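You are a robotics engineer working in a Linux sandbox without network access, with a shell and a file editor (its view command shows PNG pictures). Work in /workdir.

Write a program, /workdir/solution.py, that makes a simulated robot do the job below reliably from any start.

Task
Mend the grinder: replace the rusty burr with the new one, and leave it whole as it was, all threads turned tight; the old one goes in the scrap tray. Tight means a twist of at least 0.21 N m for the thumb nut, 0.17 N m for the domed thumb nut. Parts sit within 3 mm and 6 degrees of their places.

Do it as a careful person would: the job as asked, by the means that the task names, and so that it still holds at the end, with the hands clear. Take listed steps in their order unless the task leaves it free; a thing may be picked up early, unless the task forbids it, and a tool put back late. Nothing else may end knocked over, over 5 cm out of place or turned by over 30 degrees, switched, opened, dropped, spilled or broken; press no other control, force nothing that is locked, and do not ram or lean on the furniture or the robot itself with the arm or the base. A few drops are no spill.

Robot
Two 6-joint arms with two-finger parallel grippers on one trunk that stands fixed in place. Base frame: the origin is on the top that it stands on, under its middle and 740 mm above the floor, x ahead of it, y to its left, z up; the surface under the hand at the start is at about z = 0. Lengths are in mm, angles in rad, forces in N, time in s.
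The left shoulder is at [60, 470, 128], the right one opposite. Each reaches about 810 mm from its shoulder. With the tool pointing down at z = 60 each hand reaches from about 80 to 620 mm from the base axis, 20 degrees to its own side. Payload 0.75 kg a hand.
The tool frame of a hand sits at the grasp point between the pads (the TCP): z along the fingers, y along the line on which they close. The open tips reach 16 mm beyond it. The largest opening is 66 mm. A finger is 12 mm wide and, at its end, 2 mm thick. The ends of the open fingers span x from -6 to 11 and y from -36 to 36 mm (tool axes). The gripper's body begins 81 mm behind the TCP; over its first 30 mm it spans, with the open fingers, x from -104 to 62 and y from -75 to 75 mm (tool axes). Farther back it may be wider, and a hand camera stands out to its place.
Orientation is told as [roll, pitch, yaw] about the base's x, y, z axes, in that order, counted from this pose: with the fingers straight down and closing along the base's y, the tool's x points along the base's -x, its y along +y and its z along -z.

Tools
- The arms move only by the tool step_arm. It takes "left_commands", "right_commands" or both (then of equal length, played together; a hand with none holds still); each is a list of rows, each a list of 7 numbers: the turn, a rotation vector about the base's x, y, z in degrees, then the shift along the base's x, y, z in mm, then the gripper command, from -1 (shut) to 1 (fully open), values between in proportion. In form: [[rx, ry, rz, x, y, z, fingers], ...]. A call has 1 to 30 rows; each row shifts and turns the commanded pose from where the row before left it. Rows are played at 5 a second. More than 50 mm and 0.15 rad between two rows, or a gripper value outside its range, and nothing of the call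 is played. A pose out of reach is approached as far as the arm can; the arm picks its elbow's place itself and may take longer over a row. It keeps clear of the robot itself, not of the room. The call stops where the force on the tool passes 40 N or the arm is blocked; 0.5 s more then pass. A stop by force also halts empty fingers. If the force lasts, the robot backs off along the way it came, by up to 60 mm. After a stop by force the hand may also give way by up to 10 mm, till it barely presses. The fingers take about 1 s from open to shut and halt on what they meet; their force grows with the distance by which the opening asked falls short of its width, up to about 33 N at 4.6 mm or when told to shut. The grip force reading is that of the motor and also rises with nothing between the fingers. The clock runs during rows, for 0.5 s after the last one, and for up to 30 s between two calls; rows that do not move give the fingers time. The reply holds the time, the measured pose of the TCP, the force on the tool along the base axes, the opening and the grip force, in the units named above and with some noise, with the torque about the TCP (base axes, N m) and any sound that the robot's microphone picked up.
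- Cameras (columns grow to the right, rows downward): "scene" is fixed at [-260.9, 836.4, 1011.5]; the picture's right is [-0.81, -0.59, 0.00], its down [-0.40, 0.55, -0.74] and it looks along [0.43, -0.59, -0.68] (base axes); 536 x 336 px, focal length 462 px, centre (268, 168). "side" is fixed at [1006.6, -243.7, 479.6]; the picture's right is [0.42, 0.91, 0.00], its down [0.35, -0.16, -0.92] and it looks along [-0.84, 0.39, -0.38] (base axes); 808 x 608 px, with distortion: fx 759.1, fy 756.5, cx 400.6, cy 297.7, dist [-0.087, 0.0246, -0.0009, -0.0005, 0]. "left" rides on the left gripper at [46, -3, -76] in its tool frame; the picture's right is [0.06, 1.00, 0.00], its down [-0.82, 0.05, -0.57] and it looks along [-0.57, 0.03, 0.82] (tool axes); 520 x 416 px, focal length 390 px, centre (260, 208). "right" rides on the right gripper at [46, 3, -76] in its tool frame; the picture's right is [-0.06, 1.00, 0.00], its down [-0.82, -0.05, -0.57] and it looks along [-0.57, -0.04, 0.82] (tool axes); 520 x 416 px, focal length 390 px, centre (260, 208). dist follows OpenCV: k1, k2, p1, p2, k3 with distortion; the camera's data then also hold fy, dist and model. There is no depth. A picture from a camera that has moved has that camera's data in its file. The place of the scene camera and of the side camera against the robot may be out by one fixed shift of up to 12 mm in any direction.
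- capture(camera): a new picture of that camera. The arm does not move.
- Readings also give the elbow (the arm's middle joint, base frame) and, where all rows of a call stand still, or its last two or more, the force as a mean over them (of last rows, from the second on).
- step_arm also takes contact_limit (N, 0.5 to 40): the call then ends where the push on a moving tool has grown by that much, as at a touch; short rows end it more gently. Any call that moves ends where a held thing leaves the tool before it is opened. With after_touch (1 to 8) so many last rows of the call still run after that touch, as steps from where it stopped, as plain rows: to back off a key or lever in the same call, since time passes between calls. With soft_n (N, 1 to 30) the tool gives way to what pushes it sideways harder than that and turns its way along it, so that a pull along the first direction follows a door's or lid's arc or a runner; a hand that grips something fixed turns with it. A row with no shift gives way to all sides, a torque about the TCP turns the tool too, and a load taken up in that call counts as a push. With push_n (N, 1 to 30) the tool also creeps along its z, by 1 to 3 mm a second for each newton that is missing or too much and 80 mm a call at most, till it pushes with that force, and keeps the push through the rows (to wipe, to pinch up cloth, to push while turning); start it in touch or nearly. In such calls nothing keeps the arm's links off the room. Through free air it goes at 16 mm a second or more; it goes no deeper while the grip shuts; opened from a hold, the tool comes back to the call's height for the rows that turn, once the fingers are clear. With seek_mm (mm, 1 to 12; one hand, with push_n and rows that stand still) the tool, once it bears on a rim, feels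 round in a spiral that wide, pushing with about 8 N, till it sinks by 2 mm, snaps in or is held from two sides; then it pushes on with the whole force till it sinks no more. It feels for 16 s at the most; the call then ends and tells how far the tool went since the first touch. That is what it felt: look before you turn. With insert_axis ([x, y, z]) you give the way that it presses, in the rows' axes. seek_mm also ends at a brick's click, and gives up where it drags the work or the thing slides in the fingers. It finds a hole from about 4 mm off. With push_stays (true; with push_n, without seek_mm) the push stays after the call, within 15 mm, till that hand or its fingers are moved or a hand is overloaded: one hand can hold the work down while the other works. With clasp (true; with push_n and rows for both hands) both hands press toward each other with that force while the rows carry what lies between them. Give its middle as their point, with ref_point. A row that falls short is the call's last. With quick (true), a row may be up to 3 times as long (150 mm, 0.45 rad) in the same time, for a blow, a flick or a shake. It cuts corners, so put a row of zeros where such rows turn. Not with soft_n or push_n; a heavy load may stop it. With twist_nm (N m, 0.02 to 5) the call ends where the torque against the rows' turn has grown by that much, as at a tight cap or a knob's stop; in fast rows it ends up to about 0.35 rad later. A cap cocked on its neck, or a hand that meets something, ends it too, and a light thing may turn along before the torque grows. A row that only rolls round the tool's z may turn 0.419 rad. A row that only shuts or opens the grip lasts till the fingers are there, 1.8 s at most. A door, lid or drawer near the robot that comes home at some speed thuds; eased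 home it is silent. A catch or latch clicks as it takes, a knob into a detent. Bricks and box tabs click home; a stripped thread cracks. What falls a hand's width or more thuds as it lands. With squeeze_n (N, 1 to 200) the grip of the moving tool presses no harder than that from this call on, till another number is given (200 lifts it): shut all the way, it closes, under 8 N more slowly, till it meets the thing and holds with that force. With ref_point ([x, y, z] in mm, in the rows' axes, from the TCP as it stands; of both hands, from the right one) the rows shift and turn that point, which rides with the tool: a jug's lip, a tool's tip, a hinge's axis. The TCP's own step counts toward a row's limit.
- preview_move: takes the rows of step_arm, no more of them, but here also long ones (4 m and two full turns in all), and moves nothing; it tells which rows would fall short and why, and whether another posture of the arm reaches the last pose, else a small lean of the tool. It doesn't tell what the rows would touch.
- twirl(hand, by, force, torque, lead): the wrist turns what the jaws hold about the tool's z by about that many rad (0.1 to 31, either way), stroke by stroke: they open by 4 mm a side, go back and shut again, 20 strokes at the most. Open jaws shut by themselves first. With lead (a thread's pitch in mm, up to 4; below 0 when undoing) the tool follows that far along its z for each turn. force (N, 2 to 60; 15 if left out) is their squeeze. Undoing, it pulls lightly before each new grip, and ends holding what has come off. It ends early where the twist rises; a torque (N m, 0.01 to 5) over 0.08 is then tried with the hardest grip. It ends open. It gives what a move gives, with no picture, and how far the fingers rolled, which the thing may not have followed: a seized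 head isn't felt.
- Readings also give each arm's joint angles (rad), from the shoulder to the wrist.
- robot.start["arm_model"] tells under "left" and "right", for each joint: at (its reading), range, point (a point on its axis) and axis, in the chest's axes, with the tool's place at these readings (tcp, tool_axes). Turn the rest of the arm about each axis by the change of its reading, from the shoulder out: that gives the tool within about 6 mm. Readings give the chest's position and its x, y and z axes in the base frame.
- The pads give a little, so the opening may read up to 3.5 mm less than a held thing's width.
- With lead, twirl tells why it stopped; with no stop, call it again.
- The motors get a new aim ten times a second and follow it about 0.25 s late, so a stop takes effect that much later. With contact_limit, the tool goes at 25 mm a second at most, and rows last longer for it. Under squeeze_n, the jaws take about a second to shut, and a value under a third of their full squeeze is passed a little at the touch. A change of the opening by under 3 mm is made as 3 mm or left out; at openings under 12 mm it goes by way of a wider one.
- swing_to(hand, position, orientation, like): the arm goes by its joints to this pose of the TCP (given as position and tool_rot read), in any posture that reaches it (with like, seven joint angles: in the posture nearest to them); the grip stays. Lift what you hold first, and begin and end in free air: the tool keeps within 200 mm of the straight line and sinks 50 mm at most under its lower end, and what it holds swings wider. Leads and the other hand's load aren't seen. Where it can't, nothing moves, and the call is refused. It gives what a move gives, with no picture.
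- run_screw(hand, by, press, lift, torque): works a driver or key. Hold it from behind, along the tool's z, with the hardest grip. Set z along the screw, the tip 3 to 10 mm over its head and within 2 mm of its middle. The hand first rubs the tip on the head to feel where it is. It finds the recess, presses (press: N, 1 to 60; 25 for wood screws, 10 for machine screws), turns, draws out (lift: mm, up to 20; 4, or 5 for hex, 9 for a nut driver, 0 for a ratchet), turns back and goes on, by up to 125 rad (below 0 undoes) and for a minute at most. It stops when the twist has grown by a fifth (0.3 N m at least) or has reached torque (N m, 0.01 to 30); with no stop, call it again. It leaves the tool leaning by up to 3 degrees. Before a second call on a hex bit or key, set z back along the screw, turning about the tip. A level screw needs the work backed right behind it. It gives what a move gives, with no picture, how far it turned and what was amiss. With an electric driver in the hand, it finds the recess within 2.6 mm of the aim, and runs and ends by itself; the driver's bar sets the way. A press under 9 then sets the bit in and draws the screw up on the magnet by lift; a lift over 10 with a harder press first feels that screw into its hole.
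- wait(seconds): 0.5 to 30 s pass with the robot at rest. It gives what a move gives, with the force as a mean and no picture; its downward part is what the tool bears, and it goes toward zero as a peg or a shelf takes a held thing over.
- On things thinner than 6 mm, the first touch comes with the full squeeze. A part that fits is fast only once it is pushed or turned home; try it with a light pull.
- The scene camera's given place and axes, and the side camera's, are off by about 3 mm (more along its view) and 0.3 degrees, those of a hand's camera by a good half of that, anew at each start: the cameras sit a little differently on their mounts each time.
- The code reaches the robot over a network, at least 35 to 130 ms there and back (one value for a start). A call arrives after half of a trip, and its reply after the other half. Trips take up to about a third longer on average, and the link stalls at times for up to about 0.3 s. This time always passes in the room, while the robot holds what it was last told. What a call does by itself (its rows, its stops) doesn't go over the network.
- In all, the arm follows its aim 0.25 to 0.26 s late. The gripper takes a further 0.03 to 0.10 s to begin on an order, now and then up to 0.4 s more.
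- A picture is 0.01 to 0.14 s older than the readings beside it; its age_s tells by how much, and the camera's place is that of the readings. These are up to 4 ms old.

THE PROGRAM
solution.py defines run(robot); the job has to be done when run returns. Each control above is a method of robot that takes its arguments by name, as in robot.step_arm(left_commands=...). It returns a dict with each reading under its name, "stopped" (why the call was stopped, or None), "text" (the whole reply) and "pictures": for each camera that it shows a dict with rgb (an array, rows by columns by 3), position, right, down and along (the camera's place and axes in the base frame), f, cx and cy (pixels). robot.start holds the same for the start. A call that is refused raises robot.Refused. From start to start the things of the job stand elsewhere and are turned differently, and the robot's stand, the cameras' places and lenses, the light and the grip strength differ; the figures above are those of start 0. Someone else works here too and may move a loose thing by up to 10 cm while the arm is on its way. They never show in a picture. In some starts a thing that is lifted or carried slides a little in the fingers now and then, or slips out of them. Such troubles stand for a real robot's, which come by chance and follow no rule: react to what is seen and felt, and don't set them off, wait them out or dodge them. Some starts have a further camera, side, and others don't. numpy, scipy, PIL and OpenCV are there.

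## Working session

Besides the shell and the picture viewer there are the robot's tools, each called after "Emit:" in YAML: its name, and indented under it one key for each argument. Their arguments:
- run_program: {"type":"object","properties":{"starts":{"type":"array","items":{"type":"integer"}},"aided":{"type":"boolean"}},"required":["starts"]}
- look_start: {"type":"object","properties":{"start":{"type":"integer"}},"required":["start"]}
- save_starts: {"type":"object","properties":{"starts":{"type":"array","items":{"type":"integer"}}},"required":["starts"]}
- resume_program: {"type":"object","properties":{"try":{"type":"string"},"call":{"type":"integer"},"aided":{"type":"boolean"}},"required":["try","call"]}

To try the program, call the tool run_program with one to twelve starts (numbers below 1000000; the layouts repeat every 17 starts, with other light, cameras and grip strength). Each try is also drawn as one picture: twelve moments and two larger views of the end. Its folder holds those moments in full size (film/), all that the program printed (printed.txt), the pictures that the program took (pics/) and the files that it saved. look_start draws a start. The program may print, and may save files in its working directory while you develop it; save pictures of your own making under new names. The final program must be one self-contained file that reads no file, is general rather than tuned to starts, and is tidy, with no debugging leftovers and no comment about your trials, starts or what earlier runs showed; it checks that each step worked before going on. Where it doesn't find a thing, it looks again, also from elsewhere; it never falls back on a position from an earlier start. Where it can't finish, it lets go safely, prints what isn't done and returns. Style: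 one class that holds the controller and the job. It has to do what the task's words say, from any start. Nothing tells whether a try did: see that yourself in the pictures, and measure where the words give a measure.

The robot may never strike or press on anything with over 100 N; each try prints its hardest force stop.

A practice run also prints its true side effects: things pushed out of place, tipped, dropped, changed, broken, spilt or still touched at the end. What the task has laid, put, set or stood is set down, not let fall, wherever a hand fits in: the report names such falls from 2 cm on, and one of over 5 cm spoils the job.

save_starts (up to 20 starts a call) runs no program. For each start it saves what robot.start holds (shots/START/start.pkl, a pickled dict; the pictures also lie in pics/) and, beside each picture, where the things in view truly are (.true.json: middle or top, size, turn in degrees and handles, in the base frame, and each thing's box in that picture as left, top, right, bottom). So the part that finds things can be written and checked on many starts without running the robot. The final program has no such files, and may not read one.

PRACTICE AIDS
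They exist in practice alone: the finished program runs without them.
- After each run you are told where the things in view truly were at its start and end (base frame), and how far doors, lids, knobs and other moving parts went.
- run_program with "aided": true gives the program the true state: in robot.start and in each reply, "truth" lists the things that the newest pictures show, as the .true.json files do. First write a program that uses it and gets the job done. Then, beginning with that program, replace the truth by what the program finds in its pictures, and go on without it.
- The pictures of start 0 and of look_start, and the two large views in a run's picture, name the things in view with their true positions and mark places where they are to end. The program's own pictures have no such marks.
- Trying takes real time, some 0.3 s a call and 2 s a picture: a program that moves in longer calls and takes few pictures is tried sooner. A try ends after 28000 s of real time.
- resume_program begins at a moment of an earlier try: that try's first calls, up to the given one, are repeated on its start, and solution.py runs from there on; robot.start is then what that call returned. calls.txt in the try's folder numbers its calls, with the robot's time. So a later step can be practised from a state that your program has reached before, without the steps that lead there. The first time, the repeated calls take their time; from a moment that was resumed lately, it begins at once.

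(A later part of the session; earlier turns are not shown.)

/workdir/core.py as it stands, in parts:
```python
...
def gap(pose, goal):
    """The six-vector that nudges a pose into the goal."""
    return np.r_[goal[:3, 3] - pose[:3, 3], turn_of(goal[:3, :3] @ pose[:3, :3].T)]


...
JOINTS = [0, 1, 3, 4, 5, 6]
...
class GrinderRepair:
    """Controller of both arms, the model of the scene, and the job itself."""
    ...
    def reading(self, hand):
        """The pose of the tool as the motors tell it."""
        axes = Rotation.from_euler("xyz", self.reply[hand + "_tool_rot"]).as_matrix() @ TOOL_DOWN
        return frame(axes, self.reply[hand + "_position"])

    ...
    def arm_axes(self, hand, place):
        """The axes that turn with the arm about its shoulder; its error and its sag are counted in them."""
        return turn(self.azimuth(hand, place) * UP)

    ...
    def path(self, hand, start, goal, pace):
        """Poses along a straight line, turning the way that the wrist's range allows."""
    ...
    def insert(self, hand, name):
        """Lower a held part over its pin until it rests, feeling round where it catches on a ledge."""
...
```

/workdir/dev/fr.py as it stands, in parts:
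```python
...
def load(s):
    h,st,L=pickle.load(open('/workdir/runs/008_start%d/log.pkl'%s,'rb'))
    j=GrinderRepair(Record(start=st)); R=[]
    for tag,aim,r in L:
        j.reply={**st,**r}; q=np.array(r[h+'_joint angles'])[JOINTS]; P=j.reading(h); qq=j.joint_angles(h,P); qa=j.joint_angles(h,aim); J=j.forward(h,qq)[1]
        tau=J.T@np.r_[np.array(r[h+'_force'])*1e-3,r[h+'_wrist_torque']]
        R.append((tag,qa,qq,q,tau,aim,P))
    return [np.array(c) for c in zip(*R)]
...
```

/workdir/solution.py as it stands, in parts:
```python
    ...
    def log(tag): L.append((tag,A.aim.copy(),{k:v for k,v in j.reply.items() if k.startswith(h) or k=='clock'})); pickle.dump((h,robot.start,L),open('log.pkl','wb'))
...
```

```bash
cd /workdir && cat dev/dbg.py dev/driver_full.py build.sh l.sh e.sh m.sh; cat dev/fake.py; cat runs/015_start3/printed.txt | cut -c1-900
```

```text
import sys,pickle,os,time,glob,traceback,shutil
for k in ('OMP_NUM_THREADS','OPENBLAS_NUM_THREADS','MKL_NUM_THREADS'): os.environ[k]='1'
sys.path.insert(0,'/workdir')
from core import *
import core
cv2.setNumThreads(1)
np.set_printoptions(precision=2,suppress=True,linewidth=200)
TRUE={'body':'spice grinder body','new burr':'new burr','rusty burr':'rusty burr','ring':'grinding ring','hopper':'grinder hopper','crank':'grinder crank','first nut':'thumb nut','second nut':'thumb nut','domed nut':'domed thumb nut','tray':'scrap tray','board':'grey work board'}
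def overlay(job,view,names=None,s=1.5,gamma=0.65):
    im=cv2.resize((255*(view.rgb[:,:,::-1]/255.)**gamma).astype(np.uint8),None,fx=s,fy=s,interpolation=cv2.INTER_CUBIC)
    names=names or job.known()
    if not names: return im
    seen=job.edges_in(view,names)
    if len(seen.points):
        off,st=crossings(view,seen,4); hit=(st*np.exp(-off**2/2)).sum(1)>0.25
        for p,k in zip(seen.pixels,hit): cv2.circle(im,tuple(int(round(a*16)) for a in (p+.5)*s-.5),13,(0,255,0) if k else (0,0,255),-1,cv2.LINE_AA,4)
    return im
def snapshot(job):
    return dict(reply={k:v for k,v in job.reply.items() if k not in('pictures','text','arm_model')},things={n:(t.on,t.pose.copy(),t.known) for n,t in job.things.items()},cov=job.covariance.astype(np.float32))
def f1(v): return '['+' '.join('%.1f'%a for a in v)+']'
class Spy:
    def __init__(s,robot): s.r=robot; s.calls=0; s.truth=None; s.start=robot.start; s.Refused=robot.Refused; s.wait=0
    def call(s,name,**k):
        t=time.time(); s.calls+=1
        try: r=getattr(s.r,name)(**k)
        finally: s.wait+=time.time()-t
        if r.get('truth'): s.truth=r['truth']
        return r
    def step_arm(s,**k): s.last=k; return s.call('step_arm',**k)
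    def capture(s,**k): return s.call('capture',**k)
class Halt(BaseException): pass
def brief(a):
    if isinstance(a,np.ndarray): return f1(a[:3,3]) if a.shape==(4,4) else f1(a) if a.ndim==1 else '..'
    if isinstance(a,float): return '%.2f'%a
    if isinstance(a,(str,int,bool,type(None))): return str(a)
    if isinstance(a,tuple): return '('+','.join(map(brief,a))+')'
    return '_'
def traced(name):
    def f(s,*a,**k):
        s.log('> %s(%s)'%(name,', '.join(map(brief,a)))); s.depth+=1
        try: r=getattr(GrinderRepair,name)(s,*a,**k)
        except Setback as e:
            s.flush()
            if not hasattr(e,'told'): e.told=1; s.log('!! SETBACK %s'%e)
            raise
        finally: s.depth-=1
        if r is not None and not isinstance(r,Record): s.log('< %s = %s'%(name,brief(r)))
        return r
    return f
class Dev(GrinderRepair):
    limit=4500; until=None; most_setbacks=12
    def __init__(s,robot):
        s.n=0; s.depth=0; s.view=None; s.out=open('log.txt','w',buffering=1); s.t0=time.time(); s.done=0; s.setbacks=0
        for d in 'os': os.makedirs(d,exist_ok=True)
        shutil.copy('/workdir/core.py','core_used.py')
        robot=Spy(robot)
        if robot.start['clock']>1:
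            key='%.1f_%.1f'%(robot.start['clock'],robot.start['left_position'][0]+robot.start['right_position'][1])
            p=sorted(glob.glob('/workdir/runs/*/ckpt_*_%s.pkl'%key))[0]; c=pickle.load(open(p,'rb'))
            super().__init__(Record(start=c['start'])); s.robot=robot; s.reply=robot.start; robot.start=c['start']; robot.calls=c['calls']
            for n,(on,pose,known) in c['things'].items(): t=s.things[n]; t.on,t.pose,t.known=on,pose,known
            s.covariance=c['cov'].astype(float)
            for h in HANDS: s.arms[h].__dict__.update(c['arms'][h].__dict__)
            s.__dict__.update(c['more']); s.resumed=True; print('resumed',p)
        else: super().__init__(robot); s.resumed=False
        pickle.dump(dict(robot.start),open('s/start.pkl','wb'))
    def log(s,t): s.out.write('%6.1f %s%s\n'%(s.reply['clock'],' '*s.depth,t))
    def find_fingers(s,hand):
        if not s.resumed: super().find_fingers(hand)
    def as_view(s,hand,picture):
        s.flush()
        v=super().as_view(hand,picture); s.n+=1; v.n=s.n; v.rec=dict(n=s.n,hand=hand,picture=picture,before=snapshot(s),truth=s.robot.truth); s.view=v; v.depth=s.depth; return v
    def errors(s,v):
        out=[]
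        for n,tn in TRUE.items():
            T=[t for t in v.rec['truth'] or () if t['name']==tn]
            if T and s.things[n].known and len(v.hits.get(n,()))>8 and (n=='body' or s.things[n].on!='body' or n==getattr(s,'focus',0) ) and n!='board':
                m=s.middle(n); t=min(T,key=lambda t:np.linalg.norm(t['centre']-m)); e=m-t['centre']
                if n=='body': e=s.where(n)[:3,3]-np.r_[t['centre'][:2],90]
                if n in('body',getattr(s,'focus',0)) or np.linalg.norm(e)>3:
                    per=s.things[n].shape.period
                    out.append('%s%s'%(n,f1(e))+(' y%.1f'%np.degrees(wrap(yaw_of(s.where(n))-np.radians(t['yaw']),per)) if per else '')+(' t%.0f/%.0f'%(np.degrees(tilt_of(s.where(n))),t.get('tilt',0)) if n!='body' else ''))
        return '  ERR '+'; '.join(out) if out else ''
    def flush(s):
        v,s.view=s.view,None
        if v is None: return
        v.rec['after']=snapshot(s); pickle.dump(v.rec,open('s/%03d.pkl'%v.n,'wb'))
        im=overlay(s,v); cv2.putText(im,'%d %s t=%.0f'%(v.n,v.hand,s.reply['clock']),(5,18),0,0.6,(0,255,255),1); cv2.imwrite('o/%03d.jpg'%v.n,im,[1,90])
        e=gap(frame(),s.things[v.hand].pose)
        s.log('#%d %s arm%s%s '%(v.n,v.hand[0],f1(e[:3]),f1(np.degrees(e[3:])))+' '.join('%s:%d/%.2f'%(k.replace(' ','_'),len(a),support(v,k)) for k,a in v.hits.items() if len(a))+s.errors(v))
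    def play(s,hand,poses=(),opening=None,rest=0,**k):
        s.flush()
        if s.reply['clock']>s.limit: raise Halt('time')
        try: return super().play(hand,poses,opening,rest,**k)
        finally:
            r=s.reply; w=s.where(hand)
            extra=[l[:150] for l in r['text'].split('\n') if l and not l.startswith(('left','right','chest','clock','stops so far'))]
            s.log('. %s%d %s y%.0f l%.0f F%s T%.2f w%.1f%s %s'%(hand[0],len(poses)+rest,f1(w[:3,3]),np.degrees(yaw_of(w)),180-np.degrees(tilt_of(w)),f1(r[hand+'_force']),r[hand+'_wrist_torque'][2],r[hand+'_grip_width'],' '+str({a:round(float(b),2) for a,b in k.items()}) if k else '',extra or ''))
    def glide(s,hand,*goals,**k):
        r=super().glide(hand,*goals,**k); m=gap(goals[-1],s.where(hand))
        s.out.seek(s.out.tell()-1); s.out.write(' miss%s%s\n'%(f1(m[:3]),f1(np.degrees(m[3:])))); return r
    def match(s,view,name,poses,reach):
        t=time.process_time(); r=super().match(view,name,poses,reach)
        s.log('match %s n=%d reach %d %.1fs: '%(name,len(poses),reach,time.process_time()-t)+' '.join('%.2f%s'%(g.score,f1(carry(g.pose,s.things[name].shape.middle))) for g in r[:3])); return r
    def plan(s,name,target):
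        t=time.process_time(); r=super().plan(name,target)
        if r: w=s.where(name)@r[1]; s.log('plan %s %.1fs: %s yaw %.0f lean %.0f'%(name,time.process_time()-t,r[0],np.degrees(yaw_of(w)),180-np.degrees(tilt_of(w))))
        else: s.log('plan %s %.1fs: none'%(name,time.process_time()-t))
        return r
    def steps(s): return super().steps()[s.done:s.until]
    def recover(s):
        s.setbacks+=1
        if s.setbacks>s.most_setbacks: raise Halt('setbacks')
        return traced('recover')(s)
    def attempt(s,text,step,*a):
        s.flush(); s.focus=a[0] if a else None
        if s.robot.calls:
            if not text.startswith('withdraw'): s.play('left',rest=1) if not s.arms['left'].idle else s.play('right',rest=1) if not s.arms['right'].idle else None
            key='%.1f_%.1f'%(s.reply['clock'],s.reply['left_position'][0]+s.reply['right_position'][1])
            more={k:v for k,v in s.__dict__.items() if k in('keep_off','tightened','handled','done','n') or k in getattr(s,'KEEP',())}
            pickle.dump(dict(snapshot(s),start=dict(s.robot.start),arms=s.arms,more=more,calls=s.robot.calls),open('ckpt_%02d_%s.pkl'%(s.done,key),'wb'))
        s.log('==== step %d call %d wall %.0f cpu %.0f: %s'%(s.done,s.robot.calls,time.time()-s.t0,time.process_time(),text))
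        r=super().attempt(text,step,*a); s.done+=1
        return r
    def go(s):
        try: s.run()
        except Halt as e: print('HALT',e)
        except Exception: t=traceback.format_exc(); s.log(t); print('CRASH step',s.done,t[-500:])
        finally:
            s.flush(); t='END steps %d clock %.0f calls %d pics %d wall %.0f cpu %.0f'%(s.done,s.reply['clock'],s.robot.calls,s.n,time.time()-s.t0,time.process_time()); s.log(t); print(t)
for n in 'search examine view_of find_grinder find_board follow forget go_home travel approach take lift sink let_go set_down bring insert line_up catch_thread comes_free stroke_range unscrew screw_on tighten back_off put_away lower_away settle bed_down'.split():
    if hasattr(GrinderRepair,n): setattr(Dev,n,traced(n))
import sys; sys.path.insert(0,'/workdir/dev')
from dbg import *
def run(robot):
    Dev.limit=2000; Dev.most_setbacks=3
    Dev(robot).go()
#!/bin/bash
cd /workdir; cat p[0-9]_*.py > core.py
#!/bin/bash
# l.sh run [from to] : log without plain moves
f=$(ls -d /workdir/runs/$1 | tail -1)/log.txt
awk -v a=${2:-0} -v b=${3:-99999} '$1+0>=a && $1+0<=b' $f | grep -vE "${X:-^ *[0-9.]+ +(\. |> travel|> go_home|> settle|> view_of|> forget|> bed_down)}" | cut -c1-${W:-200}
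#!/bin/bash
# e.sh run from to : moves and errors, compact
X="${X:-> travel|> go_home|> forget|> bed_down|> settle|stroke_range|> view_of}" W=900 /workdir/l.sh "$@" | sed -E 's/ +/ /g; s/ arm\[[^]]*\]\[[^]]*\]//; s/ (board|tray|peg):[0-9]+\/[0-9.]+//g; s/\{.squeeze_n.: ([0-9]+)[.0-9]*\}/sq\1/' | if [ -n "$K" ]; then python3 -c "
import sys,re
k='$K'.split(',')
for l in sys.stdin:
    l=re.sub(r' ([a-z_]+):\d+/[\d.]+',lambda m:m.group(0) if m.group(1) in k else '',l.rstrip())
    if 'ERR' in l:
        a,b=l.split('ERR'); l=a+'E'+';'.join(x for x in b.split(';') if x.split('[')[0].strip().replace(' ','_') in k)
    print(l)"; else cat; fi | cut -c1-${C:-160}
#!/bin/bash
# m.sh run cols scale n n n
cd /workdir; python3 - "$@" <<'P'
import sys,glob,cv2,numpy as np
d=sorted(glob.glob('runs/%s*'%sys.argv[1]))[-1]; c=int(sys.argv[2]); s=float(sys.argv[3])
ims=[cv2.resize(cv2.imread('%s/o/%03d.jpg'%(d,int(n))),None,fx=s,fy=s,interpolation=cv2.INTER_AREA) for n in sys.argv[4:]]
while len(ims)%c: ims.append(ims[0]*0)
cv2.imwrite('v/a.png',np.vstack([np.hstack(ims[r:r+c]) for r in range(0,len(ims),c)]))
P
# kinematic stand-in, to shake down planning and the flow of the job
import sys,json; sys.path.insert(0,'/workdir/dev')
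from dbg import *
class Rf(Exception): pass
class Robot:
    Refused=Rf
    def __init__(s,n): s.start=pickle.load(open('/workdir/shots/%d/start.pkl'%n,'rb'))
    def step_arm(s,**k):
        j=s.j; h=[h for h in HANDS if h+'_commands' in k][0]; rows=np.array(k[h+'_commands']); r=dict(j.reply); r.pop('pictures',0)
        assert len(rows)<=30 and np.linalg.norm(rows[:,3:6],axis=1).max()<=50, ('row',np.linalg.norm(rows[:,3:6],axis=1).max())
        aim=j.arms[h].aim; r['stopped']=None; name=j.focus; z0=j.reading(h)[2,3]; y0=yaw_of(j.reading(h))
        q=np.array(r[h+'_joint angles'])[JOINTS]; W=np.repeat([1,200.],3)
        for i,row in enumerate(rows):
            t=np.radians(row[:3]); roll=np.linalg.norm(np.cross(t,aim[:3,2]))<1e-3
            assert np.linalg.norm(t)<=(0.419 if roll else 0.15),('turn',t)
            aim=nudged(aim,np.r_[row[3:6],t]); p=nudged(aim,(SAG@j.arm_axes(h,aim[:3,3]).T).ravel())
            if i>=len(rows)-7 and i<len(rows)-1 and len(rows)>7: continue
            for _ in range(3):
                now,J=j.forward(h,q); J=J*W[:,None]; q=q+np.linalg.solve(J.T@J+25*np.eye(6),J.T@(gap(now,p)*W))
            if np.linalg.norm(gap(j.forward(h,q)[0],p)[:3])>8: j.log('IK MISS %s'%f1(gap(j.forward(h,q)[0],p)))
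            cloud=j.obstacles(name); d=distance_to_hand(carry(inverse(p),cloud),r[h+'_grip_width'],r[h+'_grip_width']).min()
            if d<0: j.log('HIT %.1f %s'%(d,f1(p[:3,3])))
            if j.held(h) and not j.on_pin(name):
                pp=p@j.things[name].pose; d=distance_to(j.things[name].shape.solids,carry(inverse(pp),cloud)).min()
                if d<0 and apart(pp[:3,3],j.seat(name)[:3,3])>2: j.log('HIT load %.1f %s'%(d,f1(p[:3,3])))
        a=np.zeros(7); a[JOINTS]=q; r[h+'_joint angles']=a; j.reply=r
        r[h+'_position']=p[:3,3].copy(); r[h+'_tool_rot']=Rotation.from_matrix(p[:3,:3]@TOOL_DOWN.T).as_euler('xyz')
        r[h+'_grip_width']=(rows[-1,6]+1)*33 or PARTS[name].shape.width; r['clock']+=len(rows)*.2+.7; r[h+'_force']=[0,0,4]; r[h+'_wrist_torque']=[0,0,0]; r['text']=''
        nut=name in PARTS and PARTS[name].tight and rows[-1,6]==-1
        if j.held(h):
            pts=carry(j.where(name),j.things[name].shape.cloud); z=pts[:,2].min()
            if nut and j.done>7 and apart(j.where(name)[:3,3],j.seat(name)[:3,3])<3 and z0+j.above_seat(name)-p[2,3]<6.5: pen=6-j.above_seat(name)
            elif j.on_pin(name): pen=max((6 if nut else 0)-j.above_seat(name),0)
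            else: pen=max(12+4*j.in_tray(name)-z,0)
            r[h+'_position']=p[:3,3]+pen*UP
        elif nut and j.done<7 and j.above_seat(name)<5.9: r[h+'_position'][2]=z0
        elif nut and j.done>7 and j.above_seat(name)<.2:
            r[h+'_wrist_torque']=[0,0,.4]
            if 'twist_nm' in k: r['stopped']='torque'
        return r
class Fake(Dev):
    def look(s,hand,*w): s.looks+=1; return Record(hits={})
    def find_fingers(s,h): pass
    def survey(s):
        tr={t['name']:t for t in s.truth}
        g=tr['spice grinder body']; b=tr['grey work board']; t=tr['scrap tray']; n=tr['new burr']
        s.enter('body',None,upright(*g['centre'][:2],LID_TOP,np.radians(g['yaw'])),spread())
        s.enter('board',None,upright(*b['centre'][:2],BOARD_TOP,np.radians(b['yaw'])),spread())
        s.enter('tray',None,upright(*t['centre'][:2],BOARD_TOP,np.radians(t['yaw'])),spread())
        R=frame(turn((0,-np.radians(n['tilt']),0)))
        s.enter('new burr',None,frame(place=n['centre'])@R@frame(place=(0,0,-13)),spread())
        for n in ('rusty burr',*ABOVE_THE_BURR): s.enter(n,'body',PARTS[n].seat,spread())
        s.keep_off=[carry(s.where('new burr'),SHAPES['peg'].cloud)]
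        for spot,d,side in ((s.middle('hopper'),260,0),(s.middle('new burr'),200,.9),(s.middle('tray'),250,-.9)): assert s.view_of(spot,d,side)
    def search(s,name,around,*a,**k):
        s.things[name].known=True; p=s.where(name)
        s.things[name].pose=upright(*p[:2,3],12,yaw_of(p)); return True
for n in map(int,sys.argv[1:]):
    d='/tmp/fake/%d'%n; os.makedirs(d,exist_ok=True); os.chdir(d)
    r=Robot(n); j=Fake(r); r.j=j; j.looks=0; j.most_setbacks=3; j.truth={t['name']:t for f in glob.glob('/workdir/shots/%d/pics/*.true.json'%n) for t in (lambda a:a if isinstance(a,list) else a['things'])(json.load(open(f)))}.values()
    print('---',n); j.go(); print('looks',j.looks,'hits',open('log.txt').read().count('HIT'),'ik',open('log.txt').read().count('IK MISS'))
['every row is in reach']
['clock: 17.9']
['clock: 105.2', 'left hand out of reach, approached as far as the arm can: row 2 (row 2: the arm is stretched; short by 16.0 mm and 0.0 rad)', "left joints allow a turn about the tool's z of: [2.967, -2.967]"]
stopped in row 3 (left hand): the force on the tool changed by as much as was asked; the commanded pose now lies on the row's line, as far along as the tool got
```

```bash
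cd /workdir && cat > dev/a15.py <<'E'
import sys,pickle; sys.path.insert(0,'/workdir')
from core import *
np.set_printoptions(precision=1,suppress=True,linewidth=200)
for n in (0,3):
    h,start,L=pickle.load(open(f'/workdir/runs/015_start{n}/log.pkl','rb'))
    class R: pass
    R.start=start; j=GrinderRepair(R); A=j.arms[h]
    print('==',n,h)
    for tag,aim,r in L:
        j.reply=dict(start,**r); g=gap(aim,j.reading(h)); ax=j.arm_axes(h,aim[:3,3]); g=(g.reshape(2,3)@ax)
        q=np.array(r[h+'_joint angles'])[JOINTS]
        print(f'{tag:10s}',f'{r["clock"]:6.1f}',g[0],np.degrees(g[1]).round(2).tolist(),'q',q.round(3).tolist(),'F',np.array(r[h+'_force'])@ax)
E
python3 dev/a15.py
```

```text
== 0 right
start         0.0 [ 0.  0. -6.] [0.08, 0.65, -0.0] q [1.04, 0.185, 1.08, 0.002, 1.888, 1.038] F [ 0.4 -0.2 -0.5]
rest          1.2 [ 0.   0.  -6.2] [0.03, 0.75, -0.0] q [1.04, 0.185, 1.08, 0.002, 1.888, 1.038] F [ 4.1 -0.6  3.7]
tremor        3.4 [ 1.5  0.4 -8.9] [0.13, 1.14, 0.0] q [1.04, 0.194, 1.077, 0.005, 1.89, 1.038] F [5.5 0.2 3.2]
guess         9.2 [ -0.8  -1.6 -19.7] [0.4, 1.83, 0.05] q [0.194, 0.798, 0.656, 0.007, 1.721, -0.005] F [20.4 -0.8  4.9]
guessroll    10.8 [ -1.9  -2.4 -10.7] [0.19, 1.77, -0.69] q [0.194, 0.798, 0.625, 0.003, 1.749, -1.494] F [12.5  0.2  4.8]
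guessroll    12.6 [ -0.7  -1.3 -15.4] [0.51, 1.6, 0.11] q [0.194, 0.798, 0.641, 0.009, 1.731, -0.009] F [ 3.   0.7 -0.2]
guessroll    14.2 [ -1.3  -3.  -21.5] [-0.15, 2.0, 0.57] q [0.195, 0.798, 0.663, -0.002, 1.716, 1.484] F [12.4 -1.   1.1]
guessroll    15.8 [ -1.3  -1.2 -17.7] [0.41, 1.89, -0.58] q [0.195, 0.798, 0.651, 0.007, 1.726, 0.005] F [11.2  0.3  3.9]
guess        17.9 [ -2.1  -2.8 -15.5] [0.29, 1.83, 0.05] q [0.194, 0.792, 0.651, 0.005, 1.728, -0.007] F [-12.3   0.1  -5. ]
swung        18.7 [ -1.3  -1.8 -13.4] [0.29, 1.49, 0.05] q [0.195, 0.794, 0.642, 0.005, 1.733, -0.007] F [-18.1   0.1  -6.8]
swing        20.8 [ -0.3  -0.3 -17.9] [-0.12, 2.01, 0.12] q [0.201, 0.81, 0.627, -0.002, 1.74, -0.003] F [17.1 -0.1  4.8]
swingroll    22.4 [ -0.3  -0.3 -19.1] [-0.01, 2.13, -0.63] q [0.201, 0.81, 0.632, -0.002, 1.737, -1.491] F [19.1 -0.6  5.1]
swingroll    24.0 [ -0.9   0.  -19.9] [-0.01, 2.23, 0.74] q [0.201, 0.808, 0.637, 0.0, 1.735, -0.012] F [ 9.7 -0.2  1.5]
swingroll    25.6 [ -0.6   0.1 -19.7] [0.06, 2.13, 0.86] q [0.201, 0.808, 0.637, 0.0, 1.733, 1.484] F [19.   0.   5.6]
swingroll    27.2 [ -1.3  -0.1 -18.4] [-0.1, 2.29, -0.74] q [0.201, 0.808, 0.632, -0.002, 1.742, 0.012] F [-10.   -0.5  -4.5]
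swing        29.2 [ -0.7   0.4 -19.9] [-0.0, 1.89, 0.06] q [0.201, 0.803, 0.648, 0.0, 1.726, 0.0] F [19.  -0.4  5. ]
land545      32.7 [ -1.2   0.3 -16.1] [-0.07, 1.67, -0.02] q [0.201, 0.534, 1.124, 0.002, 1.513, 0.002] F [ 1.8  0.1 -1.2]
land545      35.0 [ -2.   -0.3 -14.4] [-0.1, 1.85, -0.07] q [0.201, 0.534, 1.103, -0.005, 1.539, 0.002] F [-8.6  0.1 -4.1]
land545      37.2 [ -1.7   0.1 -13.4] [-0.12, 1.76, 0.1] q [0.202, 0.529, 1.121, -0.003, 1.522, 0.002] F [ 2.8 -0.3  0.5]
land545      39.4 [ -1.4   0.3 -15. ] [-0.02, 1.99, -0.11] q [0.201, 0.531, 1.105, -0.002, 1.541, -0.003] F [-7.8 -0.1 -4.2]
land545      41.8 [ -0.8   0.2 -14.7] [-0.05, 1.74, 0.01] q [0.202, 0.534, 1.105, -0.003, 1.531, -0.002] F [ 1.3 -0.6 -1. ]
land545      44.0 [ -1.3   0.4 -13.4] [-0.15, 1.75, 0.15] q [0.199, 0.529, 1.107, 0.0, 1.538, -0.007] F [-5.   0.7 -2.8]
land545      46.3 [ -1.3   0.  -15.1] [0.06, 1.79, 0.07] q [0.201, 0.529, 1.117, -0.002, 1.529, -0.003] F [12.7 -0.   3.6]
land545      48.5 [ -1.7  -0.3 -14.6] [-0.24, 1.83, 0.06] q [0.199, 0.531, 1.101, -0.003, 1.543, -0.003] F [-1.3  0.4 -2.4]
land575      51.7 [ -1.7   0.8 -11.3] [-0.04, 1.65, -0.02] q [0.202, 0.672, 0.85, 0.002, 1.646, 0.0] F [-13.1  -0.3  -4.4]
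land575      53.9 [ -1.    0.3 -13.2] [-0.08, 1.53, -0.04] q [0.197, 0.681, 0.834, 0.002, 1.656, -0.002] F [ 7.7 -0.   2.9]
land575      56.1 [ -0.9  -0.4 -15.9] [-0.24, 1.76, 0.05] q [0.197, 0.684, 0.843, -0.002, 1.648, -0.002] F [ 2.6 -1.   0.3]
land575      58.3 [ -0.3  -0.  -16.9] [-0.0, 1.8, 0.07] q [0.199, 0.684, 0.845, 0.003, 1.642, -0.002] F [14.5 -0.2  4.5]
land575      60.5 [ -0.9   0.6 -16.9] [0.08, 1.77, -0.08] q [0.201, 0.691, 0.84, -0.002, 1.646, -0.003] F [16.3  0.2  4.8]
land575      62.8 [ -1.1  -0.3 -17.6] [-0.08, 2.03, 0.08] q [0.202, 0.696, 0.831, -0.003, 1.655, 0.002] F [12.4  0.6  3.7]
land575      65.0 [ -0.4   0.5 -18.3] [-0.01, 2.03, 0.03] q [0.201, 0.695, 0.827, -0.003, 1.655, 0.0] F [15.3 -0.   3.5]
land575      67.2 [ -1.3   0.2 -14.9] [-0.16, 1.78, 0.1] q [0.202, 0.684, 0.85, -0.007, 1.639, 0.0] F [ 1.  -1.  -0.1]
land592      70.4 [ -0.8   0.4 -20.5] [-0.11, 2.13, 0.09] q [0.201, 0.801, 0.656, 0.0, 1.723, 0.0] F [19.  -0.9  4.7]
land592      72.6 [ -1.    0.1 -19.8] [-0.04, 1.97, -0.03] q [0.201, 0.81, 0.623, -0.002, 1.745, 0.003] F [18.8 -0.4  5.1]
land592      74.8 [ -1.3  -0.1 -20. ] [-0.08, 2.07, 0.11] q [0.201, 0.805, 0.651, -0.005, 1.721, -0.005] F [19.6  0.9  3.1]
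land592      77.0 [ -1.1   0.3 -16.3] [0.02, 1.69, 0.08] q [0.199, 0.801, 0.642, 0.0, 1.73, -0.003] F [10.6 -0.9  3.6]
land592      79.3 [ -0.6   0.4 -15.7] [-0.05, 1.62, 0.0] q [0.202, 0.803, 0.625, -0.002, 1.742, 0.002] F [ 2.9 -0.2 -0.3]
land592      81.7 [ -1.1   0.1 -18.7] [0.1, 2.07, 0.08] q [0.199, 0.792, 0.67, 0.0, 1.714, -0.003] F [12.8  0.7  2.1]
land592      83.9 [ -1.    0.2 -17. ] [-0.13, 1.99, 0.04] q [0.201, 0.815, 0.604, 0.0, 1.758, -0.003] F [16.5  0.4  4.5]
land592      86.1 [ -1.2   1.4 -17.4] [0.03, 1.85, 0.11] q [0.202, 0.792, 0.672, 0.0, 1.709, 0.002] F [16.7 -0.2  3.7]
land599      89.3 [ -1.6   1.  -21. ] [-0.06, 2.19, -0.01] q [0.202, 0.866, 0.539, 0.002, 1.777, 0.003] F [-1.5  0.4 -1.6]
land599      91.7 [ -1.5   0.9 -18.2] [-0.13, 1.92, 0.12] q [0.201, 0.859, 0.545, 0.0, 1.77, -0.003] F [-8.6  0.6 -3.8]
land599      93.9 [ -1.    0.7 -18.2] [-0.04, 1.86, 0.01] q [0.201, 0.85, 0.564, 0.002, 1.761, -0.003] F [18.1 -0.2  5.1]
land599      96.1 [ -1.6   0.4 -15. ] [-0.02, 1.75, 0.03] q [0.202, 0.862, 0.518, -0.002, 1.792, -0.003] F [-16.5  -0.7  -6. ]
land599      98.3 [ -0.5   1.1 -18.2] [-0.06, 1.81, 0.11] q [0.204, 0.873, 0.503, -0.002, 1.801, 0.002] F [14.6  0.4  4.3]
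land599     100.5 [ -0.5   0.9 -19. ] [0.08, 1.96, 0.04] q [0.201, 0.867, 0.538, 0.002, 1.775, 0.002] F [19.4  0.5  5. ]
land599     102.8 [ -1.    0.6 -20.3] [-0.14, 2.26, 0.04] q [0.201, 0.864, 0.541, 0.0, 1.77, 0.0] F [15.2 -0.3  3.3]
land599     105.0 [ -0.7   0.1 -21. ] [-0.08, 2.28, 0.06] q [0.199, 0.899, 0.459, 0.0, 1.827, -0.003] F [17.6  0.1  3.9]
before far  107.2 [ -1.6   0.5 -17.4] [-0.12, 2.01, 0.06] q [0.202, 0.784, 0.675, -0.002, 1.719, 0.0] F [-10.1  -0.9  -4.9]
far         108.4 [-18.3   0.5  -9.2] [-0.12, 1.09, 0.06] q [0.202, 0.993, 0.244, -0.002, 1.925, 0.0] F [-7.9 -1.6  0.1]
after far   111.4 [-18.2   0.8 -15.6] [-0.0, 1.72, 0.11] q [0.202, 0.677, 0.86, 0.0, 1.634, -0.002] F [ 7.2 -1.4  0.9]
before stop  113.9 [-19.1   1.  -14. ] [0.11, 1.72, 0.11] q [0.202, 0.524, 1.121, 0.0, 1.527, -0.002] F [-4.8  0.1 -3.8]
stop        114.7 [0. 0. 0.] [0.0, 0.0, 0.0] q [0.201, 0.524, 1.121, 0.002, 1.525, -0.002] F [ 7.7 -0.2  3.7]
stop rest   115.7 [-0.1 -0.1 -0.1] [0.0, 0.0, 0.0] q [0.201, 0.524, 1.122, 0.002, 1.525, -0.002] F [ 7.  -0.4  3.1]
after stop  118.2 [ 0.6 -0.9 -5.2] [-0.11, -0.0, 0.06] q [0.199, 0.583, 0.993, -0.002, 1.567, -0.002] F [-2.  -0.3 -2.9]
== 3 left
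start         0.0 [ 0.  0. -6.] [0.04, 0.64, 0.0] q [1.044, 0.255, 0.977, 0.0, 1.922, 1.042] F [0.4 0.9 0.3]
rest          1.2 [-0.1 -0.1 -6. ] [0.04, 0.64, 0.0] q [1.045, 0.255, 0.977, 0.0, 1.922, 1.042] F [-1.4  0.6 -0.9]
tremor        3.4 [ 1.  -0.9 -8.9] [0.0, 0.8, -0.11] q [1.047, 0.257, 0.988, 0.0, 1.913, 1.042] F [ 7.5 -1.   5.7]
guess         8.9 [ -1.7   3.6 -16.2] [-0.29, 1.83, 0.06] q [0.192, 0.794, 0.651, 0.005, 1.73, -0.005] F [-0.3  0.8 -1.5]
guessroll    10.4 [ -1.3   2.6 -18.3] [0.14, 1.77, -0.74] q [0.195, 0.794, 0.658, -0.002, 1.721, 1.484] F [18.4  1.   4.4]
guessroll    12.0 [ -1.4   1.7 -13.8] [-0.3, 1.6, 0.69] q [0.195, 0.792, 0.644, 0.005, 1.733, 0.005] F [ 3.8 -0.6  1.9]
guessroll    13.6 [-1.8  4.2 -6.7] [-0.24, 1.48, 1.2] q [0.192, 0.794, 0.62, 0.003, 1.754, -1.487] F [5.2 0.6 3.9]
guessroll    15.1 [ -1.4   2.6 -15.1] [-0.51, 1.66, -0.62] q [0.192, 0.794, 0.648, 0.009, 1.731, -0.019] F [ 4.3  0.4 -0.7]
guess        17.1 [ -1.8   2.5 -16.5] [-0.29, 1.89, 0.06] q [0.194, 0.794, 0.653, 0.005, 1.728, -0.005] F [3.  0.6 0. ]
swung        17.9 [ -1.    1.5 -10.7] [-0.12, 1.43, 0.06] q [0.197, 0.794, 0.634, 0.002, 1.74, -0.003] F [-19.5   0.5  -6. ]
swing        20.0 [  1.    0.7 -23. ] [0.11, 2.18, 0.06] q [0.199, 0.819, 0.628, -0.002, 1.735, -0.002] F [21.   0.8  4.2]
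swingroll    21.6 [ -0.3   0.5 -25.9] [-0.02, 2.7, -0.69] q [0.199, 0.819, 0.639, 0.0, 1.731, 1.485] F [22.7  0.8  3.5]
swingroll    23.4 [ -1.1   0.2 -24.3] [-0.12, 2.81, 0.35] q [0.199, 0.817, 0.637, 0.002, 1.737, 0.005] F [-6.8 -0.1 -4.7]
swingroll    24.9 [ -0.8   1.1 -26.1] [0.0, 2.82, 1.09] q [0.199, 0.817, 0.644, 0.0, 1.731, -1.484] F [ 8.5  0.3 -1.4]
swingroll    26.5 [ -1.2   0.9 -26.4] [-0.1, 2.92, -0.57] q [0.199, 0.815, 0.648, 0.0, 1.73, -0.012] F [24.3  0.9  4.2]
swing        28.5 [ -0.1   0.3 -15.4] [0.0, 1.78, -0.06] q [0.201, 0.805, 0.63, 0.0, 1.738, -0.002] F [16.   1.4  4.8]
land545      31.8 [ -1.3   0.7 -13.8] [0.01, 1.65, -0.02] q [0.199, 0.529, 1.124, -0.003, 1.517, -0.003] F [ 0.  -0.2 -1.5]
land545      34.0 [ -1.2   0.  -12.6] [0.06, 1.65, -0.08] q [0.199, 0.532, 1.101, 0.003, 1.539, -0.002] F [-12.2  -0.5  -4.5]
land545      36.1 [ -2.4  -0.2 -13.8] [0.11, 1.77, -0.13] q [0.201, 0.522, 1.129, -0.002, 1.517, -0.002] F [-4.9 -0.1 -4. ]
land545      38.3 [ -1.   -1.  -14.6] [-0.03, 2.03, 0.01] q [0.202, 0.532, 1.1, 0.002, 1.545, 0.007] F [-6.4 -0.2 -4.5]
land545      40.6 [ -0.3  -0.3 -14.3] [-0.05, 1.66, 0.07] q [0.199, 0.534, 1.105, 0.002, 1.531, 0.002] F [-1.8 -0.7 -1.6]
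land545      42.8 [ -0.4  -1.3 -15. ] [0.11, 1.82, -0.02] q [0.206, 0.536, 1.1, -0.003, 1.539, 0.009] F [ 8.4 -0.7  1.8]
land545      44.9 [ -1.6  -1.5 -14.2] [0.03, 1.87, 0.01] q [0.202, 0.527, 1.117, 0.003, 1.531, 0.003] F [-9.   0.2 -4.3]
land545      47.1 [  0.4  -0.9 -14.8] [-0.12, 1.77, -0.06] q [0.202, 0.539, 1.087, 0.002, 1.546, 0.003] F [12.6 -0.5  3.3]
land575      50.2 [ -1.3   0.6 -14.5] [0.01, 1.83, -0.02] q [0.199, 0.675, 0.855, -0.003, 1.641, 0.0] F [-4.2  0.2 -2.4]
land575      52.4 [ -3.2   1.4 -15.8] [0.15, 1.92, 0.07] q [0.201, 0.677, 0.85, -0.005, 1.653, 0.0] F [-5.3 -0.3 -2.7]
land575      54.6 [ -1.7   1.7 -18.2] [0.16, 2.06, 0.1] q [0.201, 0.686, 0.85, -0.003, 1.646, -0.002] F [ 2.7  0.4 -1. ]
land575      56.8 [ -1.3   0.7 -14.8] [0.05, 1.78, 0.01] q [0.201, 0.677, 0.85, -0.005, 1.646, -0.002] F [-13.8   0.2  -5.2]
land575      59.0 [ -1.3  -0.4 -16.9] [-0.06, 1.86, -0.13] q [0.199, 0.688, 0.843, 0.005, 1.644, 0.0] F [ 0.6  0.2 -1.4]
land575      61.1 [ -0.4  -0.5 -17.6] [0.15, 1.91, 0.07] q [0.199, 0.695, 0.833, 0.0, 1.651, -0.003] F [11.1  0.5  1.6]
land575      63.3 [ -1.    0.6 -14.5] [0.14, 1.52, 0.02] q [0.201, 0.682, 0.836, 0.0, 1.648, -0.002] F [3.5 0.7 0.8]
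land575      65.5 [ -0.6  -0.  -18.3] [0.2, 2.04, -0.02] q [0.201, 0.689, 0.852, 0.0, 1.634, -0.002] F [-3.5  0.4 -2.3]
land592      68.7 [ -1.4  -0.  -20.4] [0.2, 2.2, -0.03] q [0.201, 0.798, 0.661, -0.005, 1.723, -0.002] F [-3.5 -0.6 -2.7]
land592      70.9 [ -0.4   0.2 -17.7] [0.08, 2.11, 0.08] q [0.199, 0.819, 0.602, 0.0, 1.759, -0.003] F [15.8 -0.3  4.4]
land592      73.0 [ -1.7   1.2 -18.5] [0.17, 1.92, -0.07] q [0.199, 0.798, 0.66, 0.0, 1.716, 0.0] F [16.6  0.7  5. ]
land592      75.2 [ -0.6   0.3 -11.1] [0.05, 1.42, 0.02] q [0.201, 0.803, 0.621, 0.0, 1.745, 0.0] F [-19.    0.4  -5.5]
land592      77.4 [ -1.5  -1.2 -21.1] [0.06, 2.33, 0.0] q [0.201, 0.806, 0.639, 0.0, 1.738, 0.0] F [-9.1 -0.3 -4.8]
land592      79.6 [ -0.9   1.  -12. ] [0.12, 1.48, 0.02] q [0.201, 0.787, 0.656, -0.002, 1.724, 0.0] F [ 0.5 -0.7  1.1]
land592      81.7 [ -0.   -0.3 -22.4] [0.11, 2.4, 0.09] q [0.201, 0.827, 0.6, -0.003, 1.758, 0.003] F [21.7  0.7  5.2]
land592      83.9 [ -1.1  -1.8 -20. ] [-0.02, 2.14, 0.05] q [0.202, 0.798, 0.67, 0.0, 1.709, 0.0] F [12.8 -0.2  2.5]
land599      86.8 [ -0.   -1.7 -18.6] [-0.11, 2.14, 0.11] q [0.202, 0.876, 0.51, 0.0, 1.792, 0.0] F [7.6 0.  0.1]
land599      89.0 [ -0.7  -0.2 -18.1] [0.04, 1.91, -0.05] q [0.202, 0.871, 0.52, -0.003, 1.784, 0.002] F [-13.3  -0.2  -5.4]
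land599      91.2 [ -3.9  -0.5 -24.3] [0.11, 2.54, 0.07] q [0.202, 0.838, 0.606, -0.005, 1.742, 0.005] F [22.3  0.7  4.7]
land599      93.3 [ -2.8  -0.5 -15.4] [0.19, 1.67, 0.08] q [0.201, 0.843, 0.557, -0.002, 1.772, 0.003] F [-7.4 -0.5 -4. ]
land599      95.5 [ -1.9  -1.3 -14.9] [0.08, 1.84, 0.11] q [0.201, 0.859, 0.515, 0.002, 1.801, 0.0] F [-14.2  -1.   -5.8]
land599      97.7 [  0.3  -2.3 -18.6] [0.05, 1.85, -0.07] q [0.204, 0.873, 0.527, 0.0, 1.78, 0.0] F [ 1.9 -0.1 -0.1]
land599      99.8 [ -1.5  -2.2 -22.6] [-0.05, 2.36, -0.08] q [0.206, 0.86, 0.559, -0.003, 1.761, 0.0] F [21.3 -0.3  4.1]
land599     102.0 [  0.5  -0.1 -15.3] [0.09, 1.63, -0.0] q [0.201, 0.904, 0.429, -0.002, 1.841, 0.0] F [12.9 -0.5  3.9]
before far  104.2 [  0.4  -0.1 -23.4] [-0.12, 2.52, 0.06] q [0.199, 0.803, 0.658, 0.002, 1.724, 0.0] F [21.8  0.4  4.3]
far         105.2 [-18.9  -0.4  -7.8] [-0.12, 0.92, 0.06] q [0.201, 0.96, 0.304, 0.002, 1.895, 0.0] F [-12.7  -0.7  -2. ]
after far   108.1 [-17.7  -0.7 -12.6] [0.11, 1.49, 0.06] q [0.202, 0.679, 0.85, -0.002, 1.641, 0.002] F [ 4.9 -0.5  1.6]
before stop  110.5 [-17.5  -2.5 -13.2] [0.0, 1.6, -0.06] q [0.206, 0.527, 1.112, 0.0, 1.529, 0.003] F [-6.3  0.  -3.7]
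stop        111.7 [0. 0. 0.] [0.0, 0.0, 0.0] q [0.206, 0.527, 1.112, 0.0, 1.527, 0.003] F [-3.6 -0.5 -1.4]
stop rest   112.6 [-0.1  0.2  0.1] [0.0, 0.0, 0.0] q [0.206, 0.527, 1.112, 0.0, 1.527, 0.003] F [-4.1  0.9 -0.5]
after stop  115.0 [-1.3  2.1 -5.2] [0.11, 0.69, 0.06] q [0.197, 0.585, 0.988, -0.002, 1.581, -0.003] F [ 8.4 -0.5  1. ]
```

```bash
cd /workdir && grep -n "====\|SETBACK" runs/014_start5/log.txt | cut -c1-150; X='> travel|> go_home|> forget|> bed_down|stroke_range|> view_of' K=body,crank,domed_nut C=170 ./e.sh 014_start5 0 9999 | awk '/> screw_on/{f=1} f' | head -120
```

```text
4:   0.0 ==== step 0 call 0 wall 0 cpu 1: find
87: 102.1 ==== step 1 call 29 wall 158 cpu 21: off dome
183: 237.7  !! SETBACK left hand out of reach, approached as far as the arm can
188: 239.1    !! SETBACK left hand out of reach, approached as far as the arm can
232: 279.6 ==== step 2 call 110 wall 565 cpu 27: off crank
275: 331.5 ==== step 3 call 136 wall 653 cpu 29: on crank
328: 377.8 ==== step 4 call 167 wall 741 cpu 31: on dome
363: 410.7   !! SETBACK the domed nut has shifted in the fingers
514: 633.9 ==== step 5 call 283 wall 1365 cpu 40: withdraw the left hand
517: 639.9 ==== step 6 call 284 wall 1371 cpu 40: withdraw the right hand
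 507.9 > screw_on(left, domed nut)
 511.8 . l15 [342.7 93.4 196.9] y104 l2 F[-9.0 12.4 -6.4] T-0.01 w33.6
 511.8 > settle(left, [344.4 91.8 192.6], 1.00, 1.50)
 511.8 #69 l body:112/0.91 crank:60/0.68 domed_nut:91/0.92 E body[7.4 0.8 0.0] y0.2; domed nut[7.6 0.7 1.5] t0/0
 514.2 . l8 [342.7 91.5 193.8] y105 l0 F[0.4 2.0 -1.7] T-0.05 w33.6 miss[-1.6 -0.3 1.2][0.1 -0.0 0.3]
 516.4 . l8 [344.2 91.1 192.3] y105 l0 F[0.2 0.2 -2.0] T-0.01 w33.6 miss[-0.1 -0.6 -0.3][-0.1 0.1 0.1]
 518.0 . l1 [344.6 91.6 192.4] y105 l0 F[0.0 1.7 0.3] T-0.01 w24.3 sq12
 522.6 . l20 [344.7 92.0 191.4] y150 l1 F[-5.9 8.2 -5.0] T0.06 w24.3 {'twist_nm': 0.14}
 526.4 . l15 [343.0 92.9 197.3] y103 l1 F[-8.8 12.6 -6.0] T0.03 w34.2
 526.4 > settle(left, [344.2 91.7 191.8], 1.00, 1.50)
 526.4 #70 l body:107/0.88 crank:54/0.73 domed_nut:90/0.90 E body[7.2 0.7 0.0] y0.1; domed nut[7.5 0.5 0.7] t0/0
 528.9 . l8 [344.4 92.3 191.5] y104 l0 F[-0.6 0.6 -2.2] T-0.04 w34.2 miss[0.1 0.7 -0.3][-0.1 -0.0 -0.2]
 530.5 . l1 [344.6 92.6 191.7] y104 l0 F[-1.6 -0.2 0.4] T-0.01 w24.3 sq12
 535.1 . l20 [343.9 92.5 190.4] y150 l1 F[-5.9 7.5 -6.0] T0.00 w24.3 {'twist_nm': 0.14}
 538.9 . l15 [342.3 93.8 197.4] y103 l1 F[-7.2 10.6 -6.1] T-0.03 w34.2
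 538.9 > settle(left, [344.3 91.7 191.0], 1.00, 1.50)
 538.9 #71 l body:106/0.89 crank:52/0.69 domed_nut:90/0.93 E body[7.3 0.7 0.0] y0.0; domed nut[7.6 0.4 0.9] t1/0
 541.4 . l8 [343.8 92.5 191.9] y104 l0 F[-5.0 6.4 -5.3] T0.02 w34.2 miss[-0.4 0.8 0.9][0.1 0.0 -0.1]
 542.8 . l1 [344.0 92.7 192.2] y104 l0 F[-3.8 3.4 -0.4] T0.02 w24.3 sq12
 547.4 . l20 [343.8 92.7 191.1] y150 l1 F[-7.5 10.2 -4.5] T0.01 w24.3 {'twist_nm': 0.14}
 551.2 . l15 [342.6 92.9 196.0] y103 l1 F[-4.9 6.8 -1.9] T-0.03 w34.2
 551.2 > settle(left, [344.1 91.6 190.2], 1.00, 1.50)
 551.2 #72 l body:107/0.89 crank:50/0.77 domed_nut:91/0.90 E body[7.1 0.6 0.0] y-0.1; domed nut[7.5 0.3 1.1] t1/0
 553.7 . l8 [344.2 91.8 189.4] y105 l0 F[-2.8 2.7 -3.0] T-0.03 w34.2 miss[0.0 0.2 -0.9][0.1 -0.1 0.1]
 555.2 . l1 [344.4 92.0 189.6] y105 l0 F[-0.4 0.1 -0.8] T-0.05 w24.3 sq12
 560.2 . l20 [344.4 92.3 188.6] y150 l1 F[-6.9 10.7 -5.6] T0.01 w24.3 {'twist_nm': 0.14}
 564.0 . l15 [342.2 92.1 194.6] y103 l1 F[-9.0 12.2 -6.7] T-0.03 w34.2
 564.0 > settle(left, [344.1 91.6 189.4], 1.00, 1.50)
 564.0 #73 l body:108/0.89 crank:49/0.79 domed_nut:91/0.93 E body[7.1 0.6 0.0] y-0.1; domed nut[7.5 0.3 1.3] t1/0
 566.5 . l8 [344.3 90.6 187.1] y104 l0 F[7.7 -11.1 4.7] T-0.01 w34.2 miss[0.1 -1.0 -2.3][0.0 0.0 -0.0]
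 568.7 . l8 [343.0 92.3 190.7] y104 l0 F[-0.4 1.1 -0.4] T0.03 w34.2 miss[-1.2 0.7 1.3][0.2 0.1 0.0]
 570.9 . l8 [345.9 91.9 190.0] y105 l0 F[-1.3 0.9 -2.8] T-0.04 w34.2 miss[1.7 0.3 0.6][-0.2 -0.0 0.1]
 572.7 . l1 [344.5 91.9 190.1] y104 l0 F[0.4 -3.5 0.4] T0.04 w24.3 sq12
 577.3 . l20 [344.2 92.2 189.3] y150 l1 F[-8.6 12.1 -4.7] T0.05 w24.3 {'twist_nm': 0.14}
 581.1 . l15 [343.0 93.0 196.0] y103 l1 F[-8.8 12.6 -5.9] T-0.02 w34.2
 581.1 > settle(left, [344.1 91.6 188.7], 1.00, 1.50)
 581.1 #74 l body:108/0.89 crank:46/0.55 domed_nut:88/0.91 E body[7.1 0.6 0.0] y-0.1; domed nut[7.4 0.3 1.6] t1/0
 583.6 . l8 [344.1 91.5 190.0] y104 l0 F[0.2 0.5 -1.2] T-0.03 w34.2 miss[-0.0 -0.2 1.3][0.0 -0.1 -0.1]
 585.2 . l1 [344.3 91.6 190.1] y104 l0 F[-0.1 0.3 -0.8] T0.03 w24.3 sq12
 597.5 . l47 [342.6 93.4 192.3] y150 l1 F[-5.6 7.3 -5.4] T0.13 w24.3 {'twist_nm': 0.14}
 601.3 . l15 [342.4 93.0 194.8] y103 l1 F[-8.5 11.8 -6.1] T-0.02 w34.2
 601.3 > settle(left, [344.1 91.6 187.9], 1.00, 1.50)
 601.3 #75 l body:107/0.91 crank:46/0.45 domed_nut:91/0.89 E body[7.1 0.6 0.0] y-0.1; domed nut[7.4 0.3 1.8] t1/0
 603.8 . l8 [343.4 91.7 188.2] y104 l0 F[0.0 0.6 -2.5] T-0.03 w34.2 miss[-0.7 0.1 0.2][-0.3 -0.3 -0.2]
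 605.4 . l1 [344.1 92.1 188.1] y104 l0 F[-4.5 8.9 -3.1] T-0.05 w24.3 sq12
 609.3 . l47 [342.5 89.8 187.0] y49 l1 F[2.0 -2.8 -0.7] T-0.09 w24.3 {'twist_nm': 0.14} ['stopped in row 11 (left hand): the torque grew by the amount asked; the commande
 610.1 . l1 [342.0 90.1 186.3] y50 l4 F[7.5 -9.5 10.7] T0.04 w24.3
 610.1 > tighten(left, domed nut, 2.75)
 611.7 . l4 [340.7 91.9 183.8] y104 l4 F[-1.1 2.2 -1.8] T-0.01 w34.2
 611.7 > settle(left, [344.1 91.6 187.9], 1.00, 1.50)
 611.7 #76 l body:117/0.90 crank:53/0.46 domed_nut:96/0.86 E body[7.1 0.6 0.0] y-0.1; domed nut[7.4 0.2 1.8] t1/0
 614.3 . l8 [342.5 93.8 182.5] y106 l2 F[0.8 0.2 -1.2] T-0.01 w34.2 miss[-1.6 2.2 -5.4][-1.5 -1.3 1.3]
 616.6 . l8 [343.9 91.8 186.1] y105 l1 F[-1.3 3.4 -2.2] T-0.03 w34.2 miss[-0.2 0.2 -1.8][-0.6 -0.7 0.6]
 618.8 . l8 [344.3 91.9 185.8] y105 l0 F[-1.1 2.3 -3.2] T-0.04 w34.2 miss[0.2 0.3 -2.1][-0.3 -0.1 0.1]
 619.8 . l1 [344.4 92.2 185.9] y104 l0 F[-2.4 4.1 -0.9] T-0.04 w23.7 sq200
 621.2 . l25 [344.4 92.2 185.9] y103 l0 F[4.8 -6.0 6.7] T-0.17 w23.7 {'twist_nm': 0.14} ['stopped in row 4 (left hand): the torque grew by the amount asked; the commanded
 622.0 . l1 [344.4 92.3 185.7] y103 l0 F[6.4 -9.3 8.8] T0.12 w23.7
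 623.0 . l2 [344.4 92.3 185.7] y103 l1 F[4.2 -6.0 7.0] T0.27 w23.7
 623.8 . l1 [344.4 92.3 185.7] y103 l1 F[4.5 -5.4 6.4] T0.19 w23.7
 624.8 . l2 [344.4 92.3 185.6] y103 l1 F[6.7 -9.5 8.2] T0.31 w23.7
 625.5 . l1 [344.4 92.3 185.6] y103 l1 F[6.4 -9.7 7.6] T0.22 w23.7
 626.3 . l1 [344.4 92.3 185.6] y102 l1 F[6.4 -9.0 7.4] T0.24 w23.7
 627.1 . l1 [344.5 92.2 185.3] y102 l1 F[5.3 -7.8 7.7] T0.08 w23.7
 627.1 < tighten = True
 627.1 > back_off(left)
 627.9 . l1 [344.5 92.3 185.1] y102 l2 F[6.0 -8.8 9.0] T0.12 w23.7
 628.9 . l1 [344.4 90.8 184.2] y102 l2 F[5.8 -8.4 2.8] T0.04 w33.6
 631.7 . l11 [343.9 92.7 198.8] y102 l2 F[-0.6 1.8 -2.9] T0.00 w33.6 miss[-0.6 0.5 -1.5][-0.8 0.5 -0.1]
 633.9 . l8 [343.9 92.2 214.2] y102 l3 F[2.9 -3.6 1.0] T-0.03 w33.6 miss[-0.6 -0.0 -1.1][-1.1 0.3 -0.2]
 633.9 ==== step 5 call 283 wall 1365 cpu 40: withdraw the left hand
 639.9 . l26 [281.1 432.3 298.9] y-0 l2 F[3.3 -0.8 2.3] T0.00 w33.6 miss[1.1 -0.3 8.9][-0.8 1.4 -0.0]
 639.9 ==== step 6 call 284 wall 1371 cpu 40: withdraw the right hand
 639.9 END steps 7 clock 640 calls 284 pics 76 wall 1371 cpu 40
```

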